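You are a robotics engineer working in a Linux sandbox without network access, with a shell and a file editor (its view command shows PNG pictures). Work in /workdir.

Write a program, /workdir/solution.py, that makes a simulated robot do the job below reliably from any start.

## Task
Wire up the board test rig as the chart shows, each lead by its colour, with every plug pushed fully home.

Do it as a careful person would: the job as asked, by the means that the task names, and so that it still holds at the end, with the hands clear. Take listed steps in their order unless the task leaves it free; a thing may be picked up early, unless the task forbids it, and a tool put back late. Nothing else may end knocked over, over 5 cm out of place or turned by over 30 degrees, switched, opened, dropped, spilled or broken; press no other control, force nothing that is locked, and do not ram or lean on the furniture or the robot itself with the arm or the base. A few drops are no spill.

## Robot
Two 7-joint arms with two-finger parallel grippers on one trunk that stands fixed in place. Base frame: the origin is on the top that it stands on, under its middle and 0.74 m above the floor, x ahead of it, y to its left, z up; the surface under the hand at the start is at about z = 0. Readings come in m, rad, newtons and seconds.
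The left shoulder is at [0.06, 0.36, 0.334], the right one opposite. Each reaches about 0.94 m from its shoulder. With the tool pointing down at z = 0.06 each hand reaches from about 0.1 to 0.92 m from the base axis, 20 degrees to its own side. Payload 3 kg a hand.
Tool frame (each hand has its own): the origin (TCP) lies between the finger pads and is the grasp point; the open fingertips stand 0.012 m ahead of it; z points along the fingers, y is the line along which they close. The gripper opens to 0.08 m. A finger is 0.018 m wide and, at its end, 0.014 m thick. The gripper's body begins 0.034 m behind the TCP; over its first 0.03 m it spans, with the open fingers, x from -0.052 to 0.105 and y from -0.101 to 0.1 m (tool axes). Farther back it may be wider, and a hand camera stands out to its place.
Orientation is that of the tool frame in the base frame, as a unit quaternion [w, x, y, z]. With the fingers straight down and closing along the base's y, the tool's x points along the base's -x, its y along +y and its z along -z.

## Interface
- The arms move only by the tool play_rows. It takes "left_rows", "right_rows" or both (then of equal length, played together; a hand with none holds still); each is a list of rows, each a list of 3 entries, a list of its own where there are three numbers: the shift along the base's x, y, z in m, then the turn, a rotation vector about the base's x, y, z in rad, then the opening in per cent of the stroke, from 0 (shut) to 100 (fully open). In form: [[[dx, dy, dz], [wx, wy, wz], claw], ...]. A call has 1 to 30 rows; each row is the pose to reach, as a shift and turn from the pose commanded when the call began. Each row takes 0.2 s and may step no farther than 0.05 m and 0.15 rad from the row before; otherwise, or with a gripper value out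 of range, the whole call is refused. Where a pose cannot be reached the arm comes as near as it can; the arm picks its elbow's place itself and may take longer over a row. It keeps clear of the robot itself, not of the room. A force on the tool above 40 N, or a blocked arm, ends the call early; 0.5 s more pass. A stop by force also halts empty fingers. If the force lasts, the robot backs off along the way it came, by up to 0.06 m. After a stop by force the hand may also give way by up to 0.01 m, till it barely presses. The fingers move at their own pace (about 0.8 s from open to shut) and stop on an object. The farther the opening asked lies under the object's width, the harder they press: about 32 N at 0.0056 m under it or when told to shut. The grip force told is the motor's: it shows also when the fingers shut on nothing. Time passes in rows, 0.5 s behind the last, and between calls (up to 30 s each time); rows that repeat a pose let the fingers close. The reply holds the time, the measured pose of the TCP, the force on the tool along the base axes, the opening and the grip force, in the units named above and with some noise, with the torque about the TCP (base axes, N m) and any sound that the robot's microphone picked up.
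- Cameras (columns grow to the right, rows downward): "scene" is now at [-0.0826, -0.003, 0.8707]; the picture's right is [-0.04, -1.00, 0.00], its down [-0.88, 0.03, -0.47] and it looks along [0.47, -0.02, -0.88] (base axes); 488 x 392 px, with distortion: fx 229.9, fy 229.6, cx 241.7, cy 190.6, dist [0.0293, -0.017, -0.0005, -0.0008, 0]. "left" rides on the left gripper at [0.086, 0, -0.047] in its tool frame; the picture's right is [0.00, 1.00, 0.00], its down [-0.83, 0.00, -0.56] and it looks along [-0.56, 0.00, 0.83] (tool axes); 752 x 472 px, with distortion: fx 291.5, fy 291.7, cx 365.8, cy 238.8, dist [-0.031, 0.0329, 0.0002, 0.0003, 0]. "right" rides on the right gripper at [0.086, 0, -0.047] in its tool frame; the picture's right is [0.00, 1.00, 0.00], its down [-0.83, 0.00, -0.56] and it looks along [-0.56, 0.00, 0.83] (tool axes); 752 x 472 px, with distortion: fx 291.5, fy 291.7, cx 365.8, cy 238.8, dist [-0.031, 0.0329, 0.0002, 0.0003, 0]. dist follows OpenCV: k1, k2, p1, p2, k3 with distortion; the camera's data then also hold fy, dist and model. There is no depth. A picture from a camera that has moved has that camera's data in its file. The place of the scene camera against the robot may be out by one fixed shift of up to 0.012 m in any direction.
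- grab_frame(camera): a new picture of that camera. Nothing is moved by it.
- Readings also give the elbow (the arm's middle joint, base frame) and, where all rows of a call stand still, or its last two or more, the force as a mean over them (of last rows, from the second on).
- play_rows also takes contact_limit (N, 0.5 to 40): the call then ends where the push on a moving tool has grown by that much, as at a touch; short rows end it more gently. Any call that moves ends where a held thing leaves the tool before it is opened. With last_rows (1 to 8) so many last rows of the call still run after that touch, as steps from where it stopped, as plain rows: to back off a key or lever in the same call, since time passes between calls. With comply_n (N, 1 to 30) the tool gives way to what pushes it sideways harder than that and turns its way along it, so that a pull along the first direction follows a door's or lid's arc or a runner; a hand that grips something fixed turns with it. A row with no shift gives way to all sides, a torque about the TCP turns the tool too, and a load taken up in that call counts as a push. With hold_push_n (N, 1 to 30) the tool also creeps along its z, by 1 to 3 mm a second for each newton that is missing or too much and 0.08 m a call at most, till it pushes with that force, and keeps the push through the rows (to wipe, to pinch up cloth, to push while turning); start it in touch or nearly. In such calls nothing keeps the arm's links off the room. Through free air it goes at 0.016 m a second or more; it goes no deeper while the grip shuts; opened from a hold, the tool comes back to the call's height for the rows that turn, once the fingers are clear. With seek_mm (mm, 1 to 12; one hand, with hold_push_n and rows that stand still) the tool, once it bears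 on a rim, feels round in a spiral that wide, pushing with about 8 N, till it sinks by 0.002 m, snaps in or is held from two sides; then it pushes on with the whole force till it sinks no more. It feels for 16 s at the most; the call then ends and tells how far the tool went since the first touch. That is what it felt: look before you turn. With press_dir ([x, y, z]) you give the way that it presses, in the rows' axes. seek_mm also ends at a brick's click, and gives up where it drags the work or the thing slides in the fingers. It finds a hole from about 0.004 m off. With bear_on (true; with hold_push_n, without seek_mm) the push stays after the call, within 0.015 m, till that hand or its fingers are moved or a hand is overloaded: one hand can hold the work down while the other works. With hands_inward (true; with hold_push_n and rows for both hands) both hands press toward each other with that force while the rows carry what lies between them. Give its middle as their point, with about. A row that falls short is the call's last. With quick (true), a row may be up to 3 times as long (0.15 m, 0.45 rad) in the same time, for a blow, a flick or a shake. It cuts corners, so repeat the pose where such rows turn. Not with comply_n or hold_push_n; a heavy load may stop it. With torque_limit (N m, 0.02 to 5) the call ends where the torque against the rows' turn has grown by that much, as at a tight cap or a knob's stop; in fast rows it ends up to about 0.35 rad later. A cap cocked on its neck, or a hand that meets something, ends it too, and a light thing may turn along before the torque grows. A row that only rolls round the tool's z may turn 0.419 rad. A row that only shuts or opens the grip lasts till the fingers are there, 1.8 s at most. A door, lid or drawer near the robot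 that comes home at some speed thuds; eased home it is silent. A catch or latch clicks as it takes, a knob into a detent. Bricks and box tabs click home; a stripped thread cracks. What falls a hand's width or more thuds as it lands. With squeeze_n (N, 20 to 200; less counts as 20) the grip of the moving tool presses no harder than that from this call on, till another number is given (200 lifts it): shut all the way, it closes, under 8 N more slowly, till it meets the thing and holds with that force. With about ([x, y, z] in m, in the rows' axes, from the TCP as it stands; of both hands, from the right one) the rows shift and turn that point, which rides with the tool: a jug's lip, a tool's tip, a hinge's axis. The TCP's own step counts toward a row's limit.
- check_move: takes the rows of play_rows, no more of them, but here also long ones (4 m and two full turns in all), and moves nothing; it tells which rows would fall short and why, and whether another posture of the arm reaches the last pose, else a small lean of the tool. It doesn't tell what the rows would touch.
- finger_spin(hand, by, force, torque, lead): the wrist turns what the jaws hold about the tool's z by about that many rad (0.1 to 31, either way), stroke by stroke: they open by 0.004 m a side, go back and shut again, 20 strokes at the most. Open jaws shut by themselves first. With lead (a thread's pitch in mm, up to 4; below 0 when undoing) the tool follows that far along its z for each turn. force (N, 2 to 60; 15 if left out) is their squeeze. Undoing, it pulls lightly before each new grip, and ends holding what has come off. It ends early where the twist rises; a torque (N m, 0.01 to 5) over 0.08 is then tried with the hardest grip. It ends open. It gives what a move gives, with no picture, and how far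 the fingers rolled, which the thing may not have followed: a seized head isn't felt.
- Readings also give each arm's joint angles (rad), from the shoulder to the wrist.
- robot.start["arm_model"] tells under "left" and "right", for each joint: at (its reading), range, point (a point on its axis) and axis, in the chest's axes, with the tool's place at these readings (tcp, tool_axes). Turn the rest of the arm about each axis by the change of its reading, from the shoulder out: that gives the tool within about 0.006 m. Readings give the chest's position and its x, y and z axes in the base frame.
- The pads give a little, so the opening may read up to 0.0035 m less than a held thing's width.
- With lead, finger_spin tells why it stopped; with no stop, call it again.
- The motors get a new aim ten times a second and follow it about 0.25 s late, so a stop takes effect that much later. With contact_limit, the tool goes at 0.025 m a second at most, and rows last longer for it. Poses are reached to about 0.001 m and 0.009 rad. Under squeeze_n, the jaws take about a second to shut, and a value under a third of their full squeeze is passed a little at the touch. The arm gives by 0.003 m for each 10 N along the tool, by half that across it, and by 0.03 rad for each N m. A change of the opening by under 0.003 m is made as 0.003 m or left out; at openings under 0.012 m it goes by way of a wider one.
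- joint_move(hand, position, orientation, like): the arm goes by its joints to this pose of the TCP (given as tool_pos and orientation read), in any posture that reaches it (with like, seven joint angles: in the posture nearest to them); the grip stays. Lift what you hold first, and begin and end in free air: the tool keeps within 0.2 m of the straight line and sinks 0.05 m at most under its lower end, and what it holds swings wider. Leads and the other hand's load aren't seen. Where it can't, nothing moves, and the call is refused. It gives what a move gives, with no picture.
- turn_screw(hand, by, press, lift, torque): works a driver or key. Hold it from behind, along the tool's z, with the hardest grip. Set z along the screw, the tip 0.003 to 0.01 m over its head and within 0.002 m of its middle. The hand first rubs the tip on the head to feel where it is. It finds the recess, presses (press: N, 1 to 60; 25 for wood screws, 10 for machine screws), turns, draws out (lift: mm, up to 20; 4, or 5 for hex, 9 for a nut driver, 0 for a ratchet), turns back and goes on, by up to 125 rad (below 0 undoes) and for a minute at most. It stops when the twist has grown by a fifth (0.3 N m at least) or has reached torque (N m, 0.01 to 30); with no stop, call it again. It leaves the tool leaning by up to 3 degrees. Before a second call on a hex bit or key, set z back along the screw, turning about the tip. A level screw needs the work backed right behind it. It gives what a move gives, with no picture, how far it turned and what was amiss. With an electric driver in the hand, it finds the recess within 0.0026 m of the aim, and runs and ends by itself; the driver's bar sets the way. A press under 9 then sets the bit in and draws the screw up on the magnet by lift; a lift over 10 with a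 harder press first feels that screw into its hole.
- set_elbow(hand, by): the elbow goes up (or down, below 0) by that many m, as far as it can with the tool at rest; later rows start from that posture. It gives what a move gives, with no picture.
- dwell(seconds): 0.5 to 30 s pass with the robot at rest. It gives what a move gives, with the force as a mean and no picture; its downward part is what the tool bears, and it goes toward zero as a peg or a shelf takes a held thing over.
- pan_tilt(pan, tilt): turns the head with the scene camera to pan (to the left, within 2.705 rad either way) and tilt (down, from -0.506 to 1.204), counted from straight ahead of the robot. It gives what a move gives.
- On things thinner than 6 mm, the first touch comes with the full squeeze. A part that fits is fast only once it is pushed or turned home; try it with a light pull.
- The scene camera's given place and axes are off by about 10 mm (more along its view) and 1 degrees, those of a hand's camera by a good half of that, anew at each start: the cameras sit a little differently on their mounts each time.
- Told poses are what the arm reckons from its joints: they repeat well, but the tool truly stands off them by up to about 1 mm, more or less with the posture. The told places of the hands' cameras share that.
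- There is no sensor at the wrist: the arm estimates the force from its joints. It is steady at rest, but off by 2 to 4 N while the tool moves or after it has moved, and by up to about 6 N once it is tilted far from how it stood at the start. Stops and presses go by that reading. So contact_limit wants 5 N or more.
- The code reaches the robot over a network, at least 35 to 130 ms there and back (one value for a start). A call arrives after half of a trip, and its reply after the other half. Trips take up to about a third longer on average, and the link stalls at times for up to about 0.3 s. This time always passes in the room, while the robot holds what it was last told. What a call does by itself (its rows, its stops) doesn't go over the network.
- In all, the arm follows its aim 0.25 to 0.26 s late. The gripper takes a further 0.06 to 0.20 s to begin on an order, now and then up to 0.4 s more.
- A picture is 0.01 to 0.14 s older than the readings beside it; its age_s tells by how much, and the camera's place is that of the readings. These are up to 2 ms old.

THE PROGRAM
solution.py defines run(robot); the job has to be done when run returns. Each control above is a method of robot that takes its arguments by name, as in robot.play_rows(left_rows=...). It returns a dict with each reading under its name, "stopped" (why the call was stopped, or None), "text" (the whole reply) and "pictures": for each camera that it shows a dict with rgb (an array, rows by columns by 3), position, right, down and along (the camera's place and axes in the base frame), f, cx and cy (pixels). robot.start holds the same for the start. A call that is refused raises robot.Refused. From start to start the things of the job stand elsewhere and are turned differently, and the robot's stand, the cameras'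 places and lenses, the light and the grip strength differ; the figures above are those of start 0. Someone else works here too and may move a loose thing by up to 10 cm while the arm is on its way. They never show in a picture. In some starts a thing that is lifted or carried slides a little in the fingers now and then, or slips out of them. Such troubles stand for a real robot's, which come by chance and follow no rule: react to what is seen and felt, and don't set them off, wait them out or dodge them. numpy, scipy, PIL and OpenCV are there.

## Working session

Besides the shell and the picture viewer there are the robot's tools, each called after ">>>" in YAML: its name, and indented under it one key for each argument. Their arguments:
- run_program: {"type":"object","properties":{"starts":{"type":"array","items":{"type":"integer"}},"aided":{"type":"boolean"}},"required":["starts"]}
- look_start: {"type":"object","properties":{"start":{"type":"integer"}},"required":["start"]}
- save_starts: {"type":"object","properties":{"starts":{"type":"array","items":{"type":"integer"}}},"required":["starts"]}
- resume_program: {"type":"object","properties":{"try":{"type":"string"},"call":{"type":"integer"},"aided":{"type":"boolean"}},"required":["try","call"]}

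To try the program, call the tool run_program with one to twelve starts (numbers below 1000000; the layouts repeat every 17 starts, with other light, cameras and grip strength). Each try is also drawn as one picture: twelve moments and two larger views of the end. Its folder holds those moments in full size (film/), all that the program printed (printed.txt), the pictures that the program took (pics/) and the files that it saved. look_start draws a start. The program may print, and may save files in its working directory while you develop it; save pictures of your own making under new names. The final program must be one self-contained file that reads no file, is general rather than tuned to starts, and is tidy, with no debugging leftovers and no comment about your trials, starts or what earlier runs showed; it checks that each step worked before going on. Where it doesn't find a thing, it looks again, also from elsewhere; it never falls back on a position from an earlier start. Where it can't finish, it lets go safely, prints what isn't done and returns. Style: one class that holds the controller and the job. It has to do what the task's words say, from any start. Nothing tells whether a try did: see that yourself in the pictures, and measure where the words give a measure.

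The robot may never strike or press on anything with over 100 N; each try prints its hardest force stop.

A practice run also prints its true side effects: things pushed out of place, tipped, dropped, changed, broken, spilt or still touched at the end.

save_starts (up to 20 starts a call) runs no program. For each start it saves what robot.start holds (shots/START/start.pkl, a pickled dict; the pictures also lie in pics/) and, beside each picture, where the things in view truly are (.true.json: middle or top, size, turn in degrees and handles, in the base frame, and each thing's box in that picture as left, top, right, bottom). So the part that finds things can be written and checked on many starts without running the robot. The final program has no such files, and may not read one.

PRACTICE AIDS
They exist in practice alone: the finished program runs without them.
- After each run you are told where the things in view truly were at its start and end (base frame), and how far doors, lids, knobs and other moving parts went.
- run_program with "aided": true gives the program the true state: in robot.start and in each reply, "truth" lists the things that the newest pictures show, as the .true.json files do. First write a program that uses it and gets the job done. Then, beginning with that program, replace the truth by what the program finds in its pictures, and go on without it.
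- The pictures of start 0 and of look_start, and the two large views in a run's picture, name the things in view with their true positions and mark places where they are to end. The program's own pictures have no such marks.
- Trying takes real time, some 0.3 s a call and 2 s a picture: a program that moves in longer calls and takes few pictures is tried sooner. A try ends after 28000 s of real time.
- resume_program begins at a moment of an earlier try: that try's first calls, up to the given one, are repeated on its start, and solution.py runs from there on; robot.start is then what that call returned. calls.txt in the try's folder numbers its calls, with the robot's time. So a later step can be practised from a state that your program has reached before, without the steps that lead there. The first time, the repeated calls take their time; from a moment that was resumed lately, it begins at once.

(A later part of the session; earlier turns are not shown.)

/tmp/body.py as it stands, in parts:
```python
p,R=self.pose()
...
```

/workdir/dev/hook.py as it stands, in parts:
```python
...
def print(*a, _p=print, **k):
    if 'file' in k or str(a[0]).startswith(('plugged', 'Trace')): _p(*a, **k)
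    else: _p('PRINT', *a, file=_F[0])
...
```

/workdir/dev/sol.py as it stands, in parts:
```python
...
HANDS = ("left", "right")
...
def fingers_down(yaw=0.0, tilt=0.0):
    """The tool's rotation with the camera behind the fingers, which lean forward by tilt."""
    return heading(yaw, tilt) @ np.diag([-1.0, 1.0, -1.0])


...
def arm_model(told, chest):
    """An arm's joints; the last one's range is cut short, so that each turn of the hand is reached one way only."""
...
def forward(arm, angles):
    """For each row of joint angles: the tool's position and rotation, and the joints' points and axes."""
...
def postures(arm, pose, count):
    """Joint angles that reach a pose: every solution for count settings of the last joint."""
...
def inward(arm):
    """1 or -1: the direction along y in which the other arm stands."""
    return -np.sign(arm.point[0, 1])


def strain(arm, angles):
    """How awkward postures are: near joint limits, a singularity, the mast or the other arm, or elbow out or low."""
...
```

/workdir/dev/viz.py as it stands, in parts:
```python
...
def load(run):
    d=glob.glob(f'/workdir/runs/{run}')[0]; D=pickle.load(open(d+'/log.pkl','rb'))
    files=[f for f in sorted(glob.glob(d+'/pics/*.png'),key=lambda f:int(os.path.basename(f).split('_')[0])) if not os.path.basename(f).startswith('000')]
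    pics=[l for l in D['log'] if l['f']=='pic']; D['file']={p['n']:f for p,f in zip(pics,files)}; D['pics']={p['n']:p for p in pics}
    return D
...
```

```bash
cd /workdir; cat > dev/t75.py <<'E'
from viz import *
import re
S=pickle.load(open(glob.glob('/workdir/shots/*/start.pkl')[0],'rb'))
arms={h:arm_model(S['arm_model'][h],np.array(S['chest position'])) for h in HANDS}
def nums(s): return [float(x) for x in re.findall(r'-?\d+\.?\d*',s)]
B=[];OK=[]
for d in sorted(glob.glob('/workdir/runs/0[12]*')):
    if int(d.split('/')[-1][:3])<15 or not os.path.exists(d+'/log.pkl'): continue
    D=pickle.load(open(d+'/log.pkl','rb')); C={l['n']:l for l in D['log'] if l['f']=='call'}
    prev={}
    for m in re.finditer(r'#(\d+) (play_|joint) (\w) t\d+ (\[.*?\])? ?-> (\[.*?\]) F (\[.*?\])(.*)',open(d+'/notes.txt').read()):
        n=int(m.group(1)); h=C[n]['hand']; p=np.array(nums(m.group(5))); q=np.array(C[n]['state'][h+'_joint angles'])
        if m.group(4) and h in prev and 'STOP' not in m.group(7) and np.linalg.norm(nums(m.group(6)))<6 and np.linalg.norm(prev[h][0]+nums(m.group(4))-p)>7 and prev[h][1]<6: B.append((d[-11:],n,h,q))
        else: OK.append((h,q))
        prev[h]=p,np.linalg.norm(nums(m.group(6)))
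pickle.dump((B,OK),open('/tmp/bound.pkl','wb'))
seen=[]
for r,n,h,q in B:
    s=np.array([1,-inward(arms[h]),1]); t,R,pts,_=forward(arms[h],q[None]); key=np.r_[t[0]*s,pts[0,3]*s]
    if any(np.abs(key-k).max()<0.03 for k in seen): continue
    seen.append(key); print(r,n,h[0],q,'tool',np.round(t[0]*s*100),'elbow',np.round(pts[0,3]*s*100),'wrist',np.round(pts[0,5]*s*100),'cam',np.round((t[0]+R[0]@[0.1,0,-0.06])*s*100),'st %.1f'%strain(arms[h],q[None])[0])
print(len(B),len(OK))
E
cd dev; python3 t75.py
```

```text
/015_start1 128 r [ 1.9  0.9 -1.   2.   1.   0.6  0.4] tool [ 45. -11.   8.] elbow [ 3.  7. 49.] wrist [31. -8. 26.] cam [ 33. -11.  11.] st 0.0
/015_start1 176 r [ 1.2  0.  -0.   2.5  2.4 -0.6 -1.4] tool [31. 10. 20.] elbow [10. 28. 65.] wrist [22.  1. 38.] cam [19. 10. 22.] st 8.1
/015_start1 291 l [ 1.6  1.  -0.7  1.5  0.5  0.7  0.8] tool [ 45. -26.   8.] elbow [11.  6. 46.] wrist [ 34. -19.  26.] cam [ 34. -25.  11.] st 4.4
/015_start1 360 l [ 1.2  0.7 -0.3  1.9 -0.2  0.5  1.2] tool [ 45. -18.   8.] elbow [17. 12. 53.] wrist [ 36. -10.  27.] cam [ 33. -18.  11.] st 0.2
/015_start1 610 l [ 1.7  0.8 -0.7  2.   0.6  0.5  0.7] tool [ 44. -15.   8.] elbow [ 8.  9. 51.] wrist [ 32. -10.  26.] cam [ 33. -15.  11.] st 0.0
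015_start12 466 l [ 2.9  0.2 -2.3  2.6  2.8 -0.3 -2.2] tool [37. 24. 19.] elbow [ 5. 29. 65.] wrist [33. 17. 40.] cam [26. 24. 20.] st 17.4
015_start12 821 r [ 1.6  0.7 -0.7  2.1  0.4  0.5  0.7] tool [ 44. -12.   8.] elbow [10. 11. 54.] wrist [33. -6. 27.] cam [ 33. -12.  12.] st 0.0
015_start14 412 r [ 2.9  0.2 -1.6  2.5  2.9 -0.5 -1.6] tool [23.  9. 20.] elbow [ 1. 26. 64.] wrist [15. -0. 39.] cam [12.  9. 21.] st 23.4
015_start14 449 l [ 1.8  0.8 -0.8  2.   0.6  0.5  0.7] tool [ 40. -15.   8.] elbow [ 5.  9. 52.] wrist [ 28. -10.  26.] cam [ 29. -15.  11.] st 0.0
015_start14 520 l [ 2.1  0.8 -1.   2.2  1.   0.5  0.4] tool [40. -8.  8.] elbow [-0.  9. 51.] wrist [26. -5. 26.] cam [28. -8. 11.] st 0.4
/015_start3 478 r [ 1.6  0.8 -0.6  1.8  0.4  0.5  0.8] tool [ 44. -18.   8.] elbow [11.  9. 51.] wrist [ 34. -12.  26.] cam [ 33. -18.  11.] st 0.1
016_start24 89 r [ 1.7  1.1 -0.8  1.3  0.4  0.7  1.1] tool [ 44. -31.   8.] elbow [ 9.  4. 41.] wrist [ 31. -23.  25.] cam [ 33. -31.   9.] st 11.8
016_start24 259 r [ 1.8  1.  -0.8  1.7  0.4  0.5  1. ] tool [ 45. -24.   8.] elbow [ 6.  6. 46.] wrist [ 31. -17.  24.] cam [ 33. -24.   9.] st 2.7
016_start24 529 l [ 1.4  0.7 -0.5  2.   0.1  0.4  1. ] tool [ 45. -15.   8.] elbow [13. 12. 54.] wrist [34. -8. 27.] cam [ 34. -15.  11.] st 0.0
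016_start29 488 r [ 1.9  0.8 -0.7  2.   0.2  0.4  1.3] tool [ 29. -23.   5.] elbow [ 1.  8. 50.] wrist [ 18. -15.  23.] cam [ 17. -23.   7.] st 2.5
016_start29 489 r [ 0.8  0.7  0.5  1.9 -1.1  0.8  2.1] tool [ 29. -23.   6.] elbow [22. 14. 52.] wrist [ 25. -15.  27.] cam [ 18. -23.   8.] st 9.4
016_start29 534 r [ 1.5  1.1 -0.6  1.2  0.1  0.7  1.2] tool [ 45. -33.   8.] elbow [13.  5. 40.] wrist [ 33. -25.  24.] cam [ 34. -33.   8.] st 16.6
017_start41 97 l [ 1.3  0.8 -0.3  1.5  0.1  0.7  1. ] tool [ 44. -26.   8.] elbow [16.  9. 48.] wrist [ 36. -18.  28.] cam [ 33. -25.  12.] st 4.4
017_start41 136 l [ 1.8  0.9 -0.9  1.8  0.8  0.6  0.6] tool [ 44. -18.   8.] elbow [ 5.  7. 47.] wrist [ 32. -13.  26.] cam [ 33. -18.  11.] st 0.1
017_start48 101 r [ 1.9  0.9 -0.8  1.9  0.3  0.4  1. ] tool [ 39. -21.   8.] elbow [ 3.  7. 49.] wrist [ 26. -13.  25.] cam [ 28. -21.   9.] st 1.0
017_start48 214 l [ 1.5  0.7 -0.4  1.9  0.2  0.5  1. ] tool [ 39. -19.   8.] elbow [12. 11. 54.] wrist [ 30. -11.  27.] cam [ 28. -18.  12.] st 0.2
017_start48 382 l [ 1.6  0.6 -0.6  2.1  0.2  0.4  1. ] tool [ 39. -15.   8.] elbow [10. 12. 55.] wrist [29. -8. 27.] cam [ 28. -15.  11.] st 0.0
017_start48 847 l [ 1.4  0.8 -0.4  1.7  0.1  0.6  1.1] tool [ 39. -25.   8.] elbow [13.  9. 51.] wrist [ 31. -17.  27.] cam [ 28. -25.  12.] st 3.6
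017_start48 913 r [ 1.8  0.4 -0.9  2.6  0.9  0.1  0.1] tool [39.  8.  8.] elbow [ 8. 18. 60.] wrist [26. 10. 26.] cam [28.  8. 12.] st 0.7
018_start51 235 l [ 1.7  0.7 -0.8  2.1  0.7  0.4  0.4] tool [44. -9.  8.] elbow [ 8. 11. 54.] wrist [32. -5. 27.] cam [33. -8. 12.] st 0.0
018_start51 605 r [ 1.7  0.4 -0.8  2.   2.9 -0.6 -2. ] tool [44.  2. 24.] elbow [10. 18. 60.] wrist [36. -6. 44.] cam [33.  2. 24.] st 15.1
018_start58 239 r [ 1.5  1.  -0.5  1.4 -0.5  0.6  1.6] tool [ 45. -31.   8.] elbow [12.  6. 44.] wrist [ 32. -22.  24.] cam [ 33. -31.   6.] st 11.6
018_start58 355 r [ 1.3  0.5 -0.4  3.   0.3 -0.6  0.7] tool [31. 18.  3.] elbow [14. 16. 58.] wrist [16. 24. 19.] cam [19. 18.  5.] st 15.2
018_start58 624 l [ 1.9  0.7 -1.   2.4  1.2  0.4 -0.1] tool [45.  5.  8.] elbow [ 5. 11. 55.] wrist [31.  5. 26.] cam [34.  6. 11.] st 0.1
018_start58 689 r [ 0.6  0.9  0.6  1.6 -1.2  0.8  1.8] tool [ 45. -24.   7.] elbow [28. 17. 48.] wrist [ 38. -15.  27.] cam [ 34. -23.   8.] st 4.9
021_start51 101 l [ 1.3  0.5 -0.4  2.2 -0.   0.3  0.9] tool [45. -9.  8.] elbow [16. 15. 57.] wrist [35. -2. 27.] cam [34. -8. 11.] st 0.0
022_start20 237 r [ 2.9  0.3 -2.5  3.   1.7  0.1 -1.2] tool [37. 36. 16.] elbow [ 3. 30. 65.] wrist [26. 28. 33.] cam [25. 36. 17.] st 18.4
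022_start20 507 r [ 2.8  0.2 -2.7  2.7  2.9 -0.3 -2.5] tool [37. 37. 19.] elbow [ 7. 33. 66.] wrist [36. 31. 40.] cam [26. 35. 20.] st 18.7
022_start20 618 l [-0.1  0.3  0.5  2.5 -1.3  0.3  1.6] tool [44. 11.  8.] elbow [23. 33. 61.] wrist [39. 20. 28.] cam [33. 11. 11.] st 6.0
022_start31 355 r [ 0.6 -0.1  0.2  2.6  2.7 -0.6 -1.5] tool [30. 23. 19.] elbow [ 9. 32. 66.] wrist [30. 12. 38.] cam [21. 17. 22.] st 10.9
022_start31 612 r [ 2.   0.6 -1.   2.6  1.3  0.3 -0.1] tool [40.  8.  8.] elbow [ 3. 13. 57.] wrist [26.  7. 26.] cam [29.  8. 11.] st 0.3
022_start31 703 r [ 2.9  0.3 -1.8  2.4  2.9 -0.5 -1.8] tool [30. 10. 24.] elbow [ 2. 26. 64.] wrist [23.  1. 43.] cam [19. 10. 24.] st 24.6
022_start31 764 r [ 2.9 -0.2 -2.7  2.7  2.9  0.  -3.3] tool [33. 32.  4.] elbow [21. 37. 62.] wrist [36. 31. 26.] cam [23. 37.  8.] st 69.2
022_start31 766 r [ 0.8 -0.4 -0.6  2.7  2.9 -0.6 -3.2] tool [33. 32. 23.] elbow [ 5. 44. 65.] wrist [36. 31. 45.] cam [23. 38. 26.] st 95.2
022_start31 806 r [ 0.7  0.1  0.   2.3  2.9 -0.6 -2.2] tool [39. 15. 21.] elbow [14. 29. 64.] wrist [39.  9. 42.] cam [28. 15. 24.] st 15.6
022_start31 828 r [ 1.8  0.3 -1.3  2.8  2.7  0.1 -2.1] tool [34. 30.  8.] elbow [10. 22. 63.] wrist [30. 22. 29.] cam [22. 30. 10.] st 2.7
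022_start31 861 r [ 1.7  0.4 -1.6  3.   2.4  0.2 -1.8] tool [33. 46. 10.] elbow [13. 24. 63.] wrist [30. 36. 30.] cam [22. 42. 11.] st 4.3
022_start31 862 r [ 2.9  0.3 -2.8  3.   2.  -0.1 -1.5] tool [33. 46. 16.] elbow [ 4. 32. 66.] wrist [28. 35. 34.] cam [22. 42. 17.] st 22.5
022_start35 146 l [ 1.5 -0.1 -1.2  3.   1.5 -0.1 -1.2] tool [35. 37.  9.] elbow [14. 36. 65.] wrist [27. 29. 29.] cam [24. 37. 13.] st 8.1
022_start63 567 r [ 1.4  0.6 -0.5  1.8  2.8 -0.6 -1.9] tool [44. -4. 18.] elbow [13. 13. 56.] wrist [ 36. -13.  37.] cam [33. -4. 18.] st 13.8
/024_start5 321 r [ 1.7  0.6 -0.5  1.9  0.   1.   2.1] tool [ 26. -21.  14.] elbow [ 6. 13. 56.] wrist [ 20. -17.  35.] cam [ 18. -29.  17.] st 15.2
/024_start5 404 r [ 2.   0.6 -0.8  1.9  0.2  0.9  1.9] tool [ 27. -20.  14.] elbow [ 2. 12. 55.] wrist [ 19. -16.  35.] cam [ 18. -27.  16.] st 5.9
/024_start5 412 r [ 2.1  0.7 -0.9  1.9  0.3  0.9  1.8] tool [ 27. -19.  13.] elbow [-1. 12. 54.] wrist [ 18. -16.  33.] cam [ 19. -26.  15.] st 2.8
/025_start5 319 r [ 1.8  0.5 -0.5  2.   0.1  0.7  1.8] tool [ 23. -21.  14.] elbow [ 5. 14. 58.] wrist [ 17. -15.  34.] cam [ 13. -26.  18.] st 18.7
/025_start5 492 r [ 2.3  0.7 -1.   2.1  0.3  0.9  1.9] tool [ 22. -15.  13.] elbow [-5. 15. 56.] wrist [ 12. -12.  33.] cam [ 13. -23.  14.] st 5.8
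/025_start5 500 r [ 2.   0.6 -0.7  2.1  0.   0.5  1.2] tool [ 25. -23.  14.] elbow [ 2. 13. 57.] wrist [ 17. -14.  32.] cam [ 14. -22.  16.] st 4.7
/025_start5 502 r [ 2.   0.5 -0.7  2.1 -0.   0.6  1.3] tool [ 25. -23.  17.] elbow [ 2. 15. 58.] wrist [ 17. -14.  36.] cam [ 14. -22.  19.] st 4.7
/025_start5 582 l [ 0.8 -0.4 -0.   3.   2.8 -0.1 -2.7] tool [25. 24. 13.] elbow [ 4. 39. 66.] wrist [22. 21. 36.] cam [16. 31. 15.] st 54.7
/025_start5 593 l [ 2.5 -0.2 -1.7  2.8  2.7 -0.3 -2.5] tool [22. 24. 10.] elbow [16. 33. 64.] wrist [25. 16. 30.] cam [14. 30. 16.] st 36.8
026_start19 113 l [ 0.9  0.4 -0.6  3.   0.  -0.6  0.4] tool [43. 26.  7.] elbow [20. 24. 60.] wrist [26. 30. 22.] cam [31. 26.  8.] st 10.9
026_start19 495 l [-0.4 -0.3  1.1  2.6  2.9 -0.6 -1.7] tool [36. 25. 24.] elbow [ 3. 27. 65.] wrist [33. 13. 43.] cam [26. 19. 25.] st 34.2
026_start19 598 r [ 1.5  0.6 -0.5  2.3  2.1 -0.2 -1.1] tool [45.  7.  8.] elbow [12. 13. 56.] wrist [31. -1. 24.] cam [33.  7.  9.] st 1.3
026_start21 72 l [-0.1 -0.4  0.5  2.7  2.9 -0.6 -1.9] tool [34. 32. 24.] elbow [ 2. 31. 65.] wrist [34. 22. 44.] cam [24. 25. 26.] st 32.6
026_start21 136 l [ 2.5  0.8 -1.4  3.   2.2  0.4 -1. ] tool [33. 26. 10.] elbow [-8. 16. 55.] wrist [19. 20. 27.] cam [21. 27. 11.] st 7.5
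026_start21 146 l [ 0.2 -0.2  0.7  2.5  2.9 -0.6 -2.1] tool [33. 15. 24.] elbow [ 6. 31. 66.] wrist [29.  8. 45.] cam [22. 15. 26.] st 21.8
026_start21 172 l [ 2.5  1.  -1.3  3.   2.2  0.7 -0.9] tool [35. 28.  9.] elbow [-12.  12.  47.] wrist [20. 21. 25.] cam [23. 28. 10.] st 19.9
026_start21 181 l [ 2.9  0.3 -1.9  2.6  2.9 -0.4 -1.9] tool [32. 15. 20.] elbow [ 2. 27. 64.] wrist [26.  7. 40.] cam [21. 15. 21.] st 17.7
026_start21 364 r [ 2.9  1.1 -1.7  2.6  1.1  1.2 -0.6] tool [24. -1. 20.] elbow [-18.  21.  50.] wrist [16.  2. 41.] cam [18.  7. 26.] st 9.7
026_start21 402 r [ 2.9  1.1 -1.7  2.6  1.2  1.2 -0.5] tool [24.  1. 17.] elbow [-18.  20.  49.] wrist [16.  3. 38.] cam [17.  8. 23.] st 9.3
026_start21 439 r [-1.5  0.2  2.   2.6  2.9 -0.6 -2.5] tool [30. 28. 16.] elbow [14. 38. 65.] wrist [37. 22. 37.] cam [20. 28. 22.] st 41.8
026_start21 826 r [ 1.4  0.5 -0.4  2.2 -0.1  0.3  1.2] tool [ 39. -10.   7.] elbow [13. 15. 57.] wrist [30. -2. 27.] cam [ 28. -10.  11.] st 0.1
026_start21 906 l [ 1.1  0.3 -0.2  2.1  2.9 -0.6 -2.1] tool [39.  7. 18.] elbow [16. 22. 61.] wrist [38. -1. 39.] cam [28.  7. 21.] st 15.5
026_start21 938 r [ 1.8  0.1 -1.   2.2  2.8 -0.6 -2.1] tool [39. 10. 23.] elbow [11. 25. 64.] wrist [35.  2. 44.] cam [28. 10. 25.] st 14.8
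026_start21 969 r [ 1.4  0.6 -0.2  2.   2.3 -0.5 -1.2] tool [39. -3.  8.] elbow [13. 12. 54.] wrist [ 26. -11.  25.] cam [28. -3.  9.] st 2.5
026_start21 970 r [ 1.6  0.5 -0.6  1.9  2.8 -0.6 -1.8] tool [39. -3. 19.] elbow [ 9. 15. 58.] wrist [ 31. -11.  39.] cam [28. -3. 20.] st 13.9
026_start21 1056 l [ 2.4  0.6 -1.3  2.9  2.4  0.2 -1.1] tool [32. 24.  9.] elbow [-4. 17. 58.] wrist [20. 16. 26.] cam [21. 24. 10.] st 2.2
026_start21 1065 l [ 2.7  0.3 -1.5  2.4  2.9 -0.6 -1.7] tool [28.  6. 23.] elbow [ 2. 24. 64.] wrist [20. -3. 42.] cam [17.  6. 23.] st 16.9
026_start21 1087 l [ 2.7  1.1 -1.3  3.   2.2  0.7 -0.8] tool [33. 23.  9.] elbow [-16.  16.  46.] wrist [17. 19. 25.] cam [21. 25. 10.] st 12.8
026_start21 1178 l [ 2.6  0.7 -1.3  3.   2.3  0.4 -1.2] tool [31. 20. 10.] elbow [-9. 17. 56.] wrist [17. 16. 26.] cam [20. 24. 10.] st 4.6
026_start21 1189 l [ 2.4  0.2 -1.3  2.3  2.9 -0.6 -1.8] tool [30.  6. 22.] elbow [ 5. 24. 64.] wrist [24. -2. 42.] cam [19.  6. 24.] st 17.0
026_start21 1360 l [ 2.4  0.5 -1.3  2.9  2.4  0.2 -1.4] tool [33. 24. 10.] elbow [-1. 18. 60.] wrist [21. 16. 27.] cam [21. 25. 11.] st 2.0
026_start21 1597 l [ 2.6  0.9 -1.3  3.   2.2  0.5 -0.8] tool [32. 25. 10.] elbow [-11.  15.  52.] wrist [18. 19. 26.] cam [21. 26. 11.] st 10.4
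026_start23 298 l [ 1.1  0.5 -0.2  2.3 -0.3  0.3  1.2] tool [44. -5.  8.] elbow [18. 18. 58.] wrist [36.  3. 27.] cam [33. -5. 11.] st 0.2
026_start48 183 r [ 0.7 -0.3 -0.1  2.6  2.9 -0.6 -2.3] tool [32. 24. 22.] elbow [ 6. 36. 66.] wrist [33. 18. 44.] cam [21. 24. 26.] st 22.3
026_start48 247 r [ 2.9  0.3 -2.1  2.8  2.8 -0.2 -2. ] tool [31. 23. 15.] elbow [ 4. 28. 65.] wrist [26. 15. 35.] cam [20. 23. 16.] st 16.3
026_start48 278 r [ 2.9 -0.4 -2.2  3.   1.  -0.6 -0.5] tool [34. 23.  6.] elbow [24. 34. 60.] wrist [21. 20. 24.] cam [23. 24.  9.] st 40.6
026_start48 279 r [ 2.8  0.1 -2.2  2.6  2.9 -0.3 -2.4] tool [34. 23. 15.] elbow [11. 31. 65.] wrist [34. 17. 37.] cam [23. 24. 18.] st 16.2
026_start48 328 r [ 2.   0.7 -0.9  2.9  2.7  0.3 -1.2] tool [29. 27.  2.] elbow [ 1. 11. 54.] wrist [20. 17. 20.] cam [17. 25.  4.] st 3.9
026_start48 334 r [ 2.1  0.5 -1.   2.8  2.6  0.2 -1.4] tool [30. 24.  5.] elbow [ 2. 15. 58.] wrist [21. 15. 24.] cam [19. 24.  7.] st 1.5
026_start48 337 r [ 2.   0.4 -1.1  2.8  2.8  0.1 -1.8] tool [30. 24.  7.] elbow [ 6. 19. 61.] wrist [24. 15. 27.] cam [18. 24.  8.] st 6.0
026_start48 626 r [ 1.6  0.9 -0.5  1.6  2.8 -0.6 -1.6] tool [ 38. -13.   8.] elbow [10.  7. 47.] wrist [ 27. -21.  25.] cam [ 26. -13.   7.] st 12.9
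026_start48 634 r [ 1.9  0.6 -0.8  2.   2.9 -0.6 -1.6] tool [32. -5. 18.] elbow [ 4. 14. 57.] wrist [ 22. -14.  36.] cam [21. -5. 18.] st 15.0
026_start48 644 r [ 1.9  0.4 -0.7  2.   2.8 -0.6 -1.7] tool [33. -5. 21.] elbow [ 6. 17. 60.] wrist [ 24. -12.  40.] cam [21. -4. 21.] st 12.7
026_start48 771 l [ 2.9  0.3 -2.3  2.6  2.9 -0.3 -2.2] tool [39. 21. 23.] elbow [ 4. 29. 65.] wrist [33. 14. 43.] cam [27. 21. 23.] st 20.0
026_start48 836 r [ 2.4  1.  -1.2  3.   2.1  0.5 -0.5] tool [34. 32. 10.] elbow [-9. 11. 48.] wrist [20. 22. 24.] cam [23. 28. 10.] st 18.9
026_start48 849 r [ 2.9  0.4 -2.4  2.8  2.8 -0.3 -2.1] tool [34. 32. 20.] elbow [ 2. 29. 65.] wrist [31. 23. 40.] cam [23. 28. 20.] st 18.6
026_start48 1421 r [ 0.5 -0.3  0.2  2.7  2.9 -0.6 -1.9] tool [29. 25. 21.] elbow [ 4. 35. 66.] wrist [29. 16. 42.] cam [18. 22. 24.] st 24.0
275 16987
```

```bash
cd /workdir; awk '/   #616 /,/   #662 /' runs/026_start48/notes.txt | grep '#' | cut -c1-190; echo;  awk '/   #828 /,/   #852 /' runs/026_start48/notes.txt | grep '#' | cut -c1-190; echo; awk '/   #70 /,/   #90 /' runs/026_start21/notes.txt | grep '#' | cut -c1-190;  awk '/   #357 /,/   #367 /' runs/026_start21/notes.txt | grep '#' | cut -c1-190
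```

```text
   #616 play_ r t1233 [0. 0. 0.] -> [296.4  34.4  16.4] F [-0.4 -0.9  0.8] g12.9 q    
   #617 play_ r t1237 [ 0.   0.  78.6] -> [297.1  34.7  95. ] F [-0.8 -0.2 -2.3] g12.9 q [ 2.2  0.5 -1.   2.5  2.3  0.3 -1.9]   
   #618 play_ r t1239 [15.  24.8  0.1] -> [311.8  59.2  94.7] F [ 0.1 -2.4 -1. ] g12.9 q [ 2.1  0.6 -0.8  2.3  2.3  0.1 -1.6]   
   #619 play_ r t1241 [15.4 25.2  0.5] -> [327.1  83.6  95.9] F [-1.3 -1.1 -0.5] g12.9 q [ 1.8  0.6 -0.5  2.1  2.3 -0.2 -1.4]   
   #620 play_ r t1242 [15.1 25.6 -0.6] -> [342.5 109.9  95. ] F [ 0.  -1.7 -1.2] g12.9 q [ 1.6  0.7 -0.3  1.8  2.4 -0.5 -1.3]   
   #621 play_ r t1244 [ 7.2 11.8  0.4] -> [349.6 120.   94.6] F [ 0.1 -2.6 -1.2] g12.9 q [ 1.7  0.8 -0.5  1.7  2.8 -0.6 -1.6]   
   #622 REFUSED joint_move it found no way there; nothing moved [349.7 121.7  95.4] [ 2.1  0.7 -0.9  2.3  0.2  0.2  1.2]
   #623 play_ r t1245 [0.1 1.7 0.8] -> [349.3 119.7  94. ] F [ 0.8 -2.4 -0.9] g12.9 q    
   #624 play_ r t1246 [ 23.4   2.  -15.6] -> [372.8 121.1  78.5] F [-0.1 -1.8  0.5] g12.9 q    
   #625 PIC
   #626 play_ r t1247 [ 2.9 18.2 -3.6] -> [374.4 128.8  76.3] F [-1.2 -1.5 -0.3] g12.9 q    
   #627 play_ r t1249 [-41.7  -0.1   2. ] -> [332.9 128.8  78. ] F [ 0.8 -2.  -0.6] g12.9 q    
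   #628 play_ r t1251 [ 0.  0. 17.] -> [332.8 126.9  94. ] F [ 0.7 -1.  -1.7] g12.9 q [ 1.7  0.8 -0.5  1.7  2.8 -0.6 -1.5]   
   #629 play_ r t1254 [ -6.6 -48.2   0.7] -> [326.1  80.5  95.4] F [ 0.2 -1.1 -2.1] g12.9 q [ 1.7  0.7 -0.5  1.9  2.7 -0.5 -1.4]   
   #630 play_ r t1255 [ -3.1 -25.9  -0.4] -> [322.7  54.8  95.4] F [ 0.3 -0.4 -1.1] g12.9 q [ 1.7  0.7 -0.5  2.   2.6 -0.5 -1.3]   
   #631 play_ r t1256 [  0.3  -0.2 -39.3] -> [323.3  54.9  55.7] F [-1.  -1.5 -0.4] g12.9 q    
   #632 play_ r t1258 [ -0.3  -0.3 -39.6] -> [322.4  53.6  16.4] F [-1.  -0.7  0.5] g12.9 q    
   #633 play_ r t1260 [0. 0. 0.] -> [322.5  53.5  16.4] F [-0.8 -1.  -0.2] g21.8 q    
   #634 play_ r t1267 [  0.    0.  233.6] -> [322.9  52.9 178.2] F [-0.3 -0.8 -1.2] g21.8 q [ 1.9  0.6 -0.8  2.   2.9 -0.6 -1.6]   
   #635 play_ r t1269 [ 0.   0.  71.8] -> [323.7  51.  188.8] F [-0.7 -1.  -1. ] g21.8 q [ 1.9  0.5 -0.8  2.   2.8 -0.6 -1.6]   
   #636 REFUSED joint_move it found no way there; nothing moved [342.4  63.7 183.3] [ 2.6  1.1 -1.5  2.4  1.1  0.7  0.4]
   #637 play_ r t1270 [18.7 12.7 -5.5] -> [326.9  53.3 186.9] F [-0.2 -1.1 -1.4] g21.8 q    
   #638 play_ r t1271 [ 0.   0.  63.1] -> [327.9  51.1 196.7] F [-1.  -0.7 -2.2] g21.8 q [ 1.9  0.5 -0.8  2.   2.8 -0.6 -1.7]   
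   #639 REFUSED joint_move it found no way there; nothing moved [339.1  51.7 188.9] [ 2.6  1.  -1.5  2.5  1.2  0.7  0.3]
   #640 play_ r t1272 [11.2  0.6 -7.8] -> [330.7  50.6 193.7] F [-0.3 -1.8 -1.1] g21.8 q    
   #641 play_ r t1273 [ 0.   0.  56.3] -> [330.   48.8 203.6] F [-0.5 -0.4 -1.9] g21.8 q [ 1.9  0.4 -0.7  2.   2.8 -0.6 -1.7]   
   #642 REFUSED joint_move it found no way there; nothing moved [327.5  62.8 209.7] [ 2.7  1.1 -1.6  2.4  1.1  0.8  0.3]
   #643 play_ r t1274 [-2.5 14.   6.1] -> [330.2  49.1 202.4] F [-0.9  0.  -1.4] g21.8 q    
   #644 play_ r t1275 [ 0.   0.  47.6] -> [330.   48.7 208.4] F [ 0.  -0.5 -1.8] g21.8 q [ 1.9  0.4 -0.7  2.   2.8 -0.6 -1.7]   
   #645 REFUSED joint_move it found no way there; nothing moved [327.5  62.7 213.7] [ 2.7  1.  -1.6  2.4  1.1  0.8  0.3]
   #646 play_ r t1276 [-2.5 14.   5.3] -> [330.4  48.8 207.9] F [ 0.  -0.1 -1.3] g21.8 q    
   #647 play_ r t1277 [ 0.   0.  42.1] -> [330.8  47.8 216.8] F [-0.2 -1.2 -1.3] g21.8 q [ 1.9  0.4 -0.8  2.   2.9 -0.6 -1.7]   
   #648 REFUSED joint_move it found no way there; nothing moved [328.1  61.9 220.7] [ 2.7  1.  -1.6  2.4  1.1  0.8  0.3]
   #649 play_ r t1278 [-2.7 14.1  3.9] -> [330.2  47.8 215.8] F [ 0.  -1.  -0.3] g21.8 q    
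   #650 play_ r t1279 [ 0.   0.  34.2] -> [330.2  48.  221.1] F [-0.5 -1.3 -1.1] g21.8 q [ 1.9  0.4 -0.8  2.   2.9 -0.6 -1.7]   
   #651 REFUSED joint_move it found no way there; nothing moved [327.6  62.1 224.2] [ 2.7  1.  -1.6  2.4  1.1  0.8  0.3]
   #652 play_ r t1280 [-2.6 14.1  3.2] -> [330.5  47.9 221.1] F [ 0.1 -0.9 -1.2] g21.8 q    
   #653 play_ r t1281 [ 0.   0.  28.9] -> [330.3  47.3 225.3] F [ 0.5 -0.6 -1.6] g21.8 q [ 1.9  0.4 -0.8  2.   2.8 -0.6 -1.8]   
   #654 REFUSED joint_move it found no way there; nothing moved [327.7  61.5 227.8] [ 2.7  1.  -1.6  2.4  1.2  0.9  0.3]
   #655 play_ r t1282 [-2.6 14.2  2.5] -> [330.6  47.3 225.4] F [ 0.1 -0.9 -1.3] g21.8 q    
   #656 play_ r t1284 [ 0.   0.  24.6] -> [330.2  47.1 233.2] F [ 1.4 -0.9 -1.6] g21.8 q [ 1.9  0.3 -0.8  2.   2.8 -0.6 -1.8]   
   #657 joint r t1287  -> [327.6  61.2 234.1] F [ 0.1 -0.6 -2.1] g21.8 q [ 2.7  1.  -1.6  2.5  1.1  0.8  0.3]   
   #658 joint r t1288  -> [321.8  89.4 236.6] F [ 0.3 -1.8 -1.2] g21.8 q [ 2.6  0.7 -1.6  2.3  0.9  1.   0.4]   
   #659 joint r t1290  -> [317.3 117.9 238.6] F [ 0.1 -1.5 -1.8] g21.8 q [ 2.2  0.5 -1.3  2.1  0.7  1.2  0.6]   
   #660 joint r t1291  -> [314.5 131.8 239.6] F [-0.3 -2.2 -1.9] g21.8 q [ 2.   0.5 -1.1  2.   0.7  1.3  0.6]   
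   #661 PIC
   #662 joint r t1294  -> [395.3  56.8 149.4] F [ 0.5 -2.6 -1.1] g21.8 q [ 1.7  0.6 -1.   2.   0.8  1.2  0.3]   

   #828 play_ r t1592 [0. 0. 0.] -> [ 335.8 -330.2   19.6] F [-1.  -1.4  0.9] g21.0 q    
   #829 play_ r t1594 [ 0.4 -0.1 -3.6] -> [ 336.4 -330.7   16. ] F [-2.  -0.7  1.6] g21.0 q    
   #830 play_ r t1595 [0. 0. 0.] -> [ 336.4 -330.6   15.9] F [-2.  -0.8  1.7] g11.1 q    
   #831 play_ r t1596 [-2.2 -0.   2. ] -> [ 334.6 -330.2   17.7] F [-1.  -1.1  0.5] g11.1 q    
   #832 play_ r t1600 [ 0.   0.  77.3] -> [ 333.8 -330.4   95.2] F [-1.1 -1.  -1.7] g11.1 q [ 2.   0.5 -1.2  2.9  2.4 -0.  -0.9]   
   #833 play_ r t1602 [ 8.7 14.  -0.1] -> [ 341.7 -318.8   95.1] F [-0.2 -1.9 -0.6] g11.1 q [ 2.4  1.  -1.2  3.   2.1  0.5 -0.5]   
   #834 REFUSED joint_move it found no way there; nothing moved [ 342.5 -316.4   95.1] [ 2.1  0.5 -1.3  2.9  2.5  0.1 -1.4]
   #835 play_ r t1603 [ 0.8  2.4 -0. ] -> [ 341.7 -318.7   95.1] F [-0.3 -1.9 -0.6] g11.1 q    
   #836 play_ r t1604 [ 9.5 16.4 -0.2] -> [ 341.7 -318.8   95.1] F [-0.4 -2.  -0.6] g11.1 q [ 2.4  1.  -1.2  3.   2.1  0.5 -0.5]   
   #837 REFUSED joint_move it found no way there; nothing moved [ 351.2 -302.3   94.9] [ 2.1  0.5 -1.4  2.9  2.5  0.2 -1.7]
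   #838 play_ r t1605 [ 9.5 16.5 -0.2] -> [ 341.7 -318.7   95.1] F [-0.3 -2.  -0.6] g11.1 q    
   #839 play_ r t1606 [-7.5 -0.   2. ] -> [ 341.7 -318.8   95.1] F [-0.3 -2.  -0.6] g11.1 q    
   #840 play_ r t1607 [-5.   4.5 -0.1] -> [ 341.7 -318.8   95.1] F [-0.3 -1.9 -0.6] g11.1 q [ 2.4  1.  -1.2  3.   2.1  0.5 -0.5]   
   #841 REFUSED joint_move it found no way there; nothing moved [ 336.7 -314.3   95. ] [ 2.2  0.5 -1.4  2.9  2.6  0.2 -1.6]
   #842 play_ r t1608 [-5.   4.5 -0.1] -> [ 341.7 -318.7   95.1] F [-0.3 -2.  -0.7] g11.1 q    
   #843 play_ r t1609 [-7.5  6.6 -0.1] -> [ 341.7 -318.8   95.1] F [-0.3 -1.9 -0.6] g11.1 q [ 2.4  1.  -1.2  3.   2.1  0.5 -0.5]   
   #844 REFUSED joint_move it found no way there; nothing moved [ 334.2 -312.1   95. ] [ 2.2  0.4 -1.5  2.9  2.6  0.2 -1.8]
   #845 play_ r t1610 [-7.5  6.7 -0.1] -> [ 341.7 -318.8   95.1] F [-0.4 -2.  -0.6] g11.1 q    
   #846 play_ r t1610 [  0.    0.  -77.1] -> [ 341.7 -318.8   95.1] F [-0.4 -2.  -0.6] g11.1 q    
   #847 play_ r t1612 [0. 0. 0.] -> [ 341.7 -318.8   95.1] F [-0.3 -1.9 -0.5] g20.2 q  thud  
   #848 play_ r t1613 [  0.    0.  154.9] -> [ 342.  -318.   101.8] F [ 0.1 -2.1 -1.2] g20.2 q [ 2.4  0.9 -1.3  3.   2.1  0.5 -0.5]   
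   #849 play_ r t1618 [  0.    0.  148.2] -> [ 342.5 -318.2  195.5] F [-0.2 -0.9 -1.9] g20.2 q [ 2.9  0.4 -2.4  2.8  2.8 -0.3 -2.1]   
   #850 joint r t1622  -> [ 351.1 -320.9  187.9] F [-1.5 -0.2 -1.6] g20.2 q [ 1.3 -0.3 -0.8  2.8  2.1 -0.6 -1.4]   
   #851 joint r t1625  -> [ 360.2 -322.6  180.8] F [ 0.1 -2.1 -1.4] g20.2 q [ 2.5  1.  -1.9  3.   1.2  0.8 -0.4]   
   #852 joint r t1627  -> [ 396.3 -332.5  150.1] F [-0.8 -0.6 -1.9] g20.2 q [ 1.8  0.9 -1.6  2.6  0.9  1.3 -0.6]   

   #70 play_ l t134 [0. 0. 0.] -> [336.1 316.8  15.6] F [ 0.9 -1.   1.1] g11.2 q    
   #71 play_ l t135 [0. 0. 0.] -> [336.1 316.8  15.5] F [ 0.9 -0.9  1.1] g20.3 q    
   #72 play_ l t146 [  0.    0.  234.5] -> [336.8 317.6 239.4] F [ 2.1  0.3 -0.1] g20.3 q [-0.1 -0.4  0.5  2.7  2.9 -0.6 -1.9]   
   #73 play_ l t147 [ 0.   0.  10.6] -> [337.2 317.7 240.9] F [ 1.9 -0.3 -0.8] g20.3 q [-0.1 -0.4  0.5  2.7  2.9 -0.6 -1.9]   
   #74 REFUSED joint_move it found no way there; nothing moved [331.3 299.5 240.8] [ 1.2 -1.4 -1.   3.  -1.2  1.5  1.7]
   #75 play_ l t148 [ -5.9 -18.2  -0.1] -> [337.2 317.1 240.2] F [ 1.4  0.2 -0.3] g20.3 q    
   #76 REFUSED joint_move it found no way there; nothing moved [335.6 327.8 240.2] [ 1.2 -1.7 -1.1  3.  -1.4  1.8  1.6]
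   #77 play_ l t149 [-1.6 10.7 -0. ] -> [337.1 318.2 239.3] F [ 0.9  0.3 -0.9] g20.3 q    
   #78 play_ l t150 [ 0.   0.  10.7] -> [337.4 318.3 240.3] F [ 1.1  0.3 -0.8] g20.3 q [-0.1 -0.4  0.5  2.7  2.9 -0.6 -1.9]   
   #79 REFUSED joint_move it found no way there; nothing moved [331.5 300.  240.3] [ 1.2 -1.3 -0.9  3.  -1.2  1.4  1.6]
   #80 play_ l t151 [ -5.9 -18.3  -0. ] -> [337.1 318.3 238.8] F [ 0.2 -0.7  0.4] g20.3 q    
   #81 play_ l t152 [ 0.   0.  11.2] -> [337.  318.5 240.7] F [ 0.  -0.3 -0.3] g20.3 q [-0.1 -0.4  0.5  2.7  2.9 -0.6 -2. ]   
   #82 REFUSED joint_move it found no way there; nothing moved [335.4 329.  240.6] [ 1.2 -1.7 -1.1  3.  -1.4  1.8  1.6]
   #83 play_ l t154 [-1.6 10.5 -0.1] -> [337.  319.5 239.4] F [-0.3 -0.9  0.1] g20.3 q    
   #84 play_ l t154 [ 0.   0.  10.6] -> [337.2 319.5 240.8] F [-0.4 -1.2  0.1] g20.3 q [-0.1 -0.4  0.5  2.7  2.9 -0.6 -2. ]   
   #85 REFUSED joint_move it found no way there; nothing moved [331.3 301.  240.7] [ 2.5  1.7 -1.9  3.   1.2  1.5 -0. ]
   #86 play_ l t156 [ -5.9 -18.5  -0.1] -> [337.1 319.7 240.8] F [-0.1 -1.  -0.5] g20.3 q    
   #87 joint l t160  -> [338.1 288.9 225.2] F [-0.3 -0.8 -1.1] g20.3 q [-0.5 -1.4  1.2  3.   1.1  1.2  0. ]   
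   #88 joint l t162  -> [338.8 259.1 210.1] F [ 0.2 -0.4  0.3] g20.3 q [-0.1 -0.8  0.7  3.   0.5  0.7  0.4]   
   #89 joint l t163  -> [340.5 197.2 180.7] F [ 0.7 -0.2  0.1] g20.3 q [ 0.4 -0.4  0.2  2.9  0.1  0.7  0.6]   
   #90 joint l t165  -> [342.1 137.1 149.6] F [1.1 0.5 0.1] g20.3 q [ 1.1 -0.1 -0.5  2.7  0.2  0.9  0.4]   
   #357 play_ r t717 [-26.7  -0.    2. ] -> [328.4  -6.4  15.7] F [-0.4  0.8  1.4] g11.2 q    
   #358 play_ r t721 [ 0.   0.  79.3] -> [328.5  -6.1  94.3] F [-0.4  0.4  0.2] g11.2 q [ 2.3  0.7 -1.2  2.5  1.1  0.7  0.2]   
   #359 play_ r t723 [-29.5   5.8  25.2] -> [298.7  -0.6 119.5] F [-0.2  0.7  1.3] g11.2 q [ 2.5  0.6 -1.4  2.6  1.   0.7  0. ]   
   #360 play_ r t726 [-29.2   6.2  25.3] -> [269.8   6.1 144.7] F [ 0.6 -0.1  1.4] g11.2 q [ 2.7  0.5 -1.5  2.6  0.9  0.7 -0.1]   
   #361 play_ r t728 [-29.8   5.3  25.3] -> [240.1  11.1 170.7] F [0.4 0.1 1.1] g11.2 q [ 2.9  0.8 -1.7  2.6  1.   1.  -0.4]   
   #362 REFUSED joint_move it found no way there; nothing moved [240.   11.4 170. ] [ 2.8  1.3 -1.7  2.6  1.3  1.4 -0.6]
   #363 play_ r t729 [-0.1  0.3 -0.7] -> [240.3  11.1 169.4] F [0.5 0.1 1. ] g11.2 q    
   #364 play_ r t731 [-0.3  0.3 72.8] -> [239.7  11.5 203.4] F [-0.9  0.5  1.2] g11.2 q [ 2.9  1.1 -1.7  2.6  1.1  1.2 -0.6]   
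   #365 REFUSED joint_move it found no way there; nothing moved [240.   11.4 242.2] [ 2.8  1.4 -1.9  2.5  1.2  1.6 -0.9]
   #366 play_ r t732 [ 0.3 -0.1 38.8] -> [239.8  11.6 204. ] F [-0.6  0.2  1.3] g11.2 q    
   #367 play_ r t734 [  2.6  34.8 -31.1] -> [242.9  46.1 172.3] F [-0.2 -0.7  1.5] g11.2 q [ 2.8  1.  -1.6  2.5  1.2  1.1 -0.3]   
```

```bash
cd /workdir; cat > dev/t76.py <<'E'
from viz import *
np.set_printoptions(precision=2,suppress=True,linewidth=200)
B,OK=pickle.load(open('/tmp/bound.pkl','rb'))
S=pickle.load(open(glob.glob('/workdir/shots/*/start.pkl')[0],'rb'))
arms={h:arm_model(S['arm_model'][h],np.array(S['chest position'])) for h in HANDS}
print(arms['right'].range.T, arms['right'].axis, arms['left'].axis)
b=[(h,q) for r,n,h,q in B if q[3]>2.75 and 1.8<q[4]<2.75 and q[0]>1.9 and q[0]<2.8]
seen=[]
for h,q in b:
    if any(np.abs(q-k).max()<0.08 for k in seen): continue
    seen.append(q); print('B',h[0],q)
ok=[(h,q) for h,q in OK if q[3]>2.87 and q[4]>1.5]; seen=[]
for h,q in sorted(ok,key=lambda x:-x[1][3]):
    if any(np.abs(q-k).max()<0.3 for k in seen): continue
    seen.append(q); print('ok',h[0],q)
E
cd dev; python3 t76.py
```

```text
[[-2.86 -1.73 -2.86  0.1  -2.86 -0.58 -3.  ]
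 [ 2.86  1.73  2.86  3.04  2.86  3.12  2.08]] [[ 0.    0.    1.  ]
 [-0.11  0.99  0.  ]
 [-0.28 -0.03  0.96]
 [-0.22  0.97 -0.03]
 [ 0.89  0.19 -0.42]
 [-0.21  0.98 -0.  ]
 [-0.   -0.   -1.  ]] [[ 0.    0.   -1.  ]
 [ 0.08  1.    0.  ]
 [ 0.05 -0.   -1.  ]
 [ 0.12  0.99  0.  ]
 [-0.87  0.11  0.48]
 [ 0.12  0.99  0.  ]
 [-0.    0.    1.  ]]
B l [ 2.5  -0.15 -1.7   2.83  2.65 -0.33 -2.48]
B l [ 2.51  0.77 -1.38  3.02  2.17  0.44 -0.98]
B l [ 2.47  1.05 -1.27  3.03  2.23  0.65 -0.86]
B l [ 2.41  0.88 -1.33  3.    2.23  0.51 -1.  ]
B l [ 2.41  0.62 -1.29  2.91  2.37  0.21 -1.14]
B l [ 2.66  1.07 -1.26  3.03  2.23  0.67 -0.83]
B l [ 2.63  1.02 -1.29  3.02  2.27  0.65 -1.02]
B l [ 2.6   0.73 -1.35  2.96  2.29  0.39 -1.2 ]
B l [ 2.68  1.   -1.27  3.02  2.2   0.58 -0.81]
B l [ 2.36  0.52 -1.35  2.9   2.41  0.18 -1.38]
B l [ 2.43  0.44 -1.39  2.9   2.44  0.14 -1.5 ]
B l [ 2.53  0.87 -1.32  3.02  2.16  0.49 -0.85]
B l [ 2.45  0.8  -1.39  3.03  2.17  0.49 -1.07]
B r [ 2.02  0.69 -0.87  2.86  2.68  0.26 -1.18]
B r [ 2.12  0.54 -1.05  2.85  2.61  0.18 -1.43]
B r [ 2.37  0.99 -1.23  3.03  2.12  0.52 -0.52]
B r [ 2.16  0.61 -0.95  2.85  2.65  0.22 -1.33]
ok r [ 2.19  0.41 -2.07  3.03  2.02  0.17 -1.48]
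ok l [ 2.47  1.04 -1.28  3.03  2.23  0.66 -0.87]
ok r [ 2.37  0.99 -1.23  3.03  2.12  0.52 -0.52]
ok l [ 0.77 -0.37 -0.01  3.03  2.76 -0.1  -2.69]
ok l [ 2.29  0.95 -1.67  3.02  1.65  0.78 -0.87]
ok r [ 2.03  0.9  -1.42  2.99  2.1   0.7  -1.27]
ok r [ 2.59  0.76 -1.61  2.98  1.62  0.46 -0.53]
ok l [ 2.03  0.64 -1.74  2.97  1.66  0.44 -1.05]
ok r [ 2.23  0.69 -1.31  2.96  2.21  0.3  -0.94]
ok r [ 2.5  -0.06 -1.52  2.96  1.72 -0.27 -0.77]
ok l [ 2.6   0.73 -1.35  2.96  2.29  0.39 -1.2 ]
ok l [ 2.07  0.5  -1.76  2.96  2.11  0.25 -1.44]
ok l [ 1.83  1.12 -1.47  2.94  1.78  1.05 -1.32]
ok l [ 1.63  0.75 -1.63  2.93  2.    0.56 -1.42]
ok r [ 2.2   0.46 -1.43  2.93  2.31  0.21 -1.45]
ok l [ 1.81  0.81 -1.41  2.92  2.3   0.65 -1.61]
ok r [ 1.61  0.74 -1.31  2.92  1.59  0.72 -1.2 ]
ok l [ 2.44  0.68 -1.25  2.92  1.89  0.25 -0.42]
ok l [ 1.94  0.39 -1.2   2.92  1.97  0.32 -1.63]
ok l [ 1.97  1.12 -1.49  2.91  1.76  1.12 -1.66]
ok r [ 0.93 -0.26 -0.91  2.91  1.88 -0.33 -1.63]
ok l [ 1.97  1.1  -1.41  2.91  1.81  0.88 -0.76]
ok r [ 2.24  0.69 -1.49  2.91  1.53  0.29 -0.31]
ok l [ 2.07 -0.17 -1.46  2.91  1.85 -0.2  -1.76]
ok r [ 2.38  0.3  -1.61  2.91  2.38  0.15 -1.84]
ok l [ 2.03  0.33 -1.56  2.91  2.43  0.19 -1.89]
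ok l [ 2.12  0.95 -2.06  2.9   1.51  0.76 -1.12]
ok r [ 2.84  1.52 -1.76  2.9   1.75  1.54 -1.31]
ok r [ 2.03  0.37 -0.98  2.9   2.08  0.07 -0.74]
ok r [ 1.92  0.71 -1.02  2.89  1.82  0.61 -0.86]
ok r [ 2.52  0.28 -1.77  2.88  2.37 -0.13 -1.33]
ok l [ 2.03  0.77 -1.33  2.88  1.54  0.74 -0.99]
ok r [ 2.33  0.77 -1.07  2.88  1.78  0.67 -0.44]
ok r [ 1.76  1.04 -1.03  2.87  2.45  0.8  -1.42]
ok r [ 1.83  0.36 -1.58  2.87  2.36 -0.1  -1.22]
ok r [ 1.88  0.6  -1.31  2.87  2.26  0.26 -1.25]
```

```bash
cd /workdir; cat > dev/t77.py <<'E'
from viz import *
np.set_printoptions(precision=2,suppress=True,linewidth=200)
S=pickle.load(open(glob.glob('/workdir/shots/*/start.pkl')[0],'rb'))
arm=arm_model(S['arm_model']['left'],np.array(S['chest position']))
def marg(q):
    m=np.minimum(q-arm.range[:,0],arm.range[:,1]-q); m[:,3]-=np.interp(np.abs(q[:,4]),(2.1,2.4,2.65),(0,0.135,0.19)); return m.min(1)
for tilt in (0.1,0.25,0.35,0.48):
  for z in (0.016,0.05,0.095,0.135,0.25):
    print('tilt',tilt,'z',z,end=' | ')
    for y in (0.2,0.3,0.36):
        for x in (0.30,0.33,0.35,0.37,0.39):
            q=postures(arm,(np.array([x,y,z]),fingers_down(0,tilt)),240)
            q=q[q[:,1]>0]
            if not len(q): print('   -  ',end=''); continue
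            m=marg(q); i=m.argmax(); print('%3.0f%s ' %(m[i]*100,'f' if abs(q[i,4])>1.5 else ' '),end=' ')
        print('|',end='')
    print()
E
cd dev; python3 t77.py
```

```text
tilt 0.1 z 0.016 |  34f   43f   42f   37f   41f  | 18f   29f   36f   43f   44f  | 14f   26f   33f   40f   46f  |
tilt 0.1 z 0.05 |  33f   33f   30f   30    35f  | 17f   28f   34f   35f   31f  | 15f   25f   32f   36f   32f  |
tilt 0.1 z 0.095 |  24f   21f   19    24f   30   | 17f   23f   25f   22f   20f  | 14f   22f   24f   23f   21f  |
tilt 0.1 z 0.135 |  13f   12f   17    23    28   | 11f   15f   14f   12f   18f  |  9f   16f   15f   13f   16f  |
tilt 0.1 z 0.25 |  13    20    25    29    34   |  1     9    14    19    25   |   -    7    12    18    23   |
tilt 0.25 z 0.016 |  21f   30f   36f   42f   49f  |  5f   13f   18f   26f   33f  |  3f   11f   16f   23f   30f  |
tilt 0.25 z 0.05 |  22f   30f   36f   42f   48f  |  3f   12f   19f   27f   34f  |  0f    9f   16f   24f   31f  |
tilt 0.25 z 0.095 |  22f   30f   33f   33f   31f  |  5f   14f   21f   28f   35f  |  1f   11f   18f   25f   32f  |
tilt 0.25 z 0.135 |  19f   23f   23f   22f   21   |  6f   16f   22f   24f   26f  |  3f   13f   20f   24f   26f  |
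tilt 0.25 z 0.25 |   6    12    16    21    26   |   -     -    5    10    16   |   -     -    2     8    13   |
tilt 0.35 z 0.016 |  15f   21f   26f   32f   38f  | -1f    7f   12f   17f   23f  | -4f    4f   10f   15f   20f  |
tilt 0.35 z 0.05 |  14f   22f   27f   33f   39f  | -3f    5f   10f   15f   22f  | -7f    2f    8f   13f   19f  |
tilt 0.35 z 0.095 |  16f   23f   29f   34f   40f  | -5f    4f   11f   18f   25f  | -9f    1f    8f   15f   22f  |
tilt 0.35 z 0.135 |  16f   25f   29f   30f   31f  |   -    6f   12f   17f   24f  |   -     -     -    6f   25f  |
tilt 0.35 z 0.25 |   0     7    11    16    20   |   -     -     -    4     9   |   -    0f    2f    4f    7   |
tilt 0.48 z 0.016 |  11f   16f   19f   24f   29f  | -8f   -0f    4f    9f   14f  |-14f   -5f    1f    7f   12f  |
tilt 0.48 z 0.05 |   8f   13f   17f   22f   27f  |-11f   -3f    2f    7f   13f  |-16f   -7f   -1f    5f   10f  |
tilt 0.48 z 0.095 |   7f   14f   18f   24f   29f  |-13f   -5f    1f    6f   12f  |-18f   -9f   -2f    4f    9f  |
tilt 0.48 z 0.135 |   9f   17f   21f   27f   32f  |   -   -5f    2f    8f   15f  |   -  -11f   -2f    5f   12f  |
tilt 0.48 z 0.25 |   5f    7f    8f    8    13   |   -     -    1f    4f    7f  |   -    2f    6f    9f   12f  |
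```

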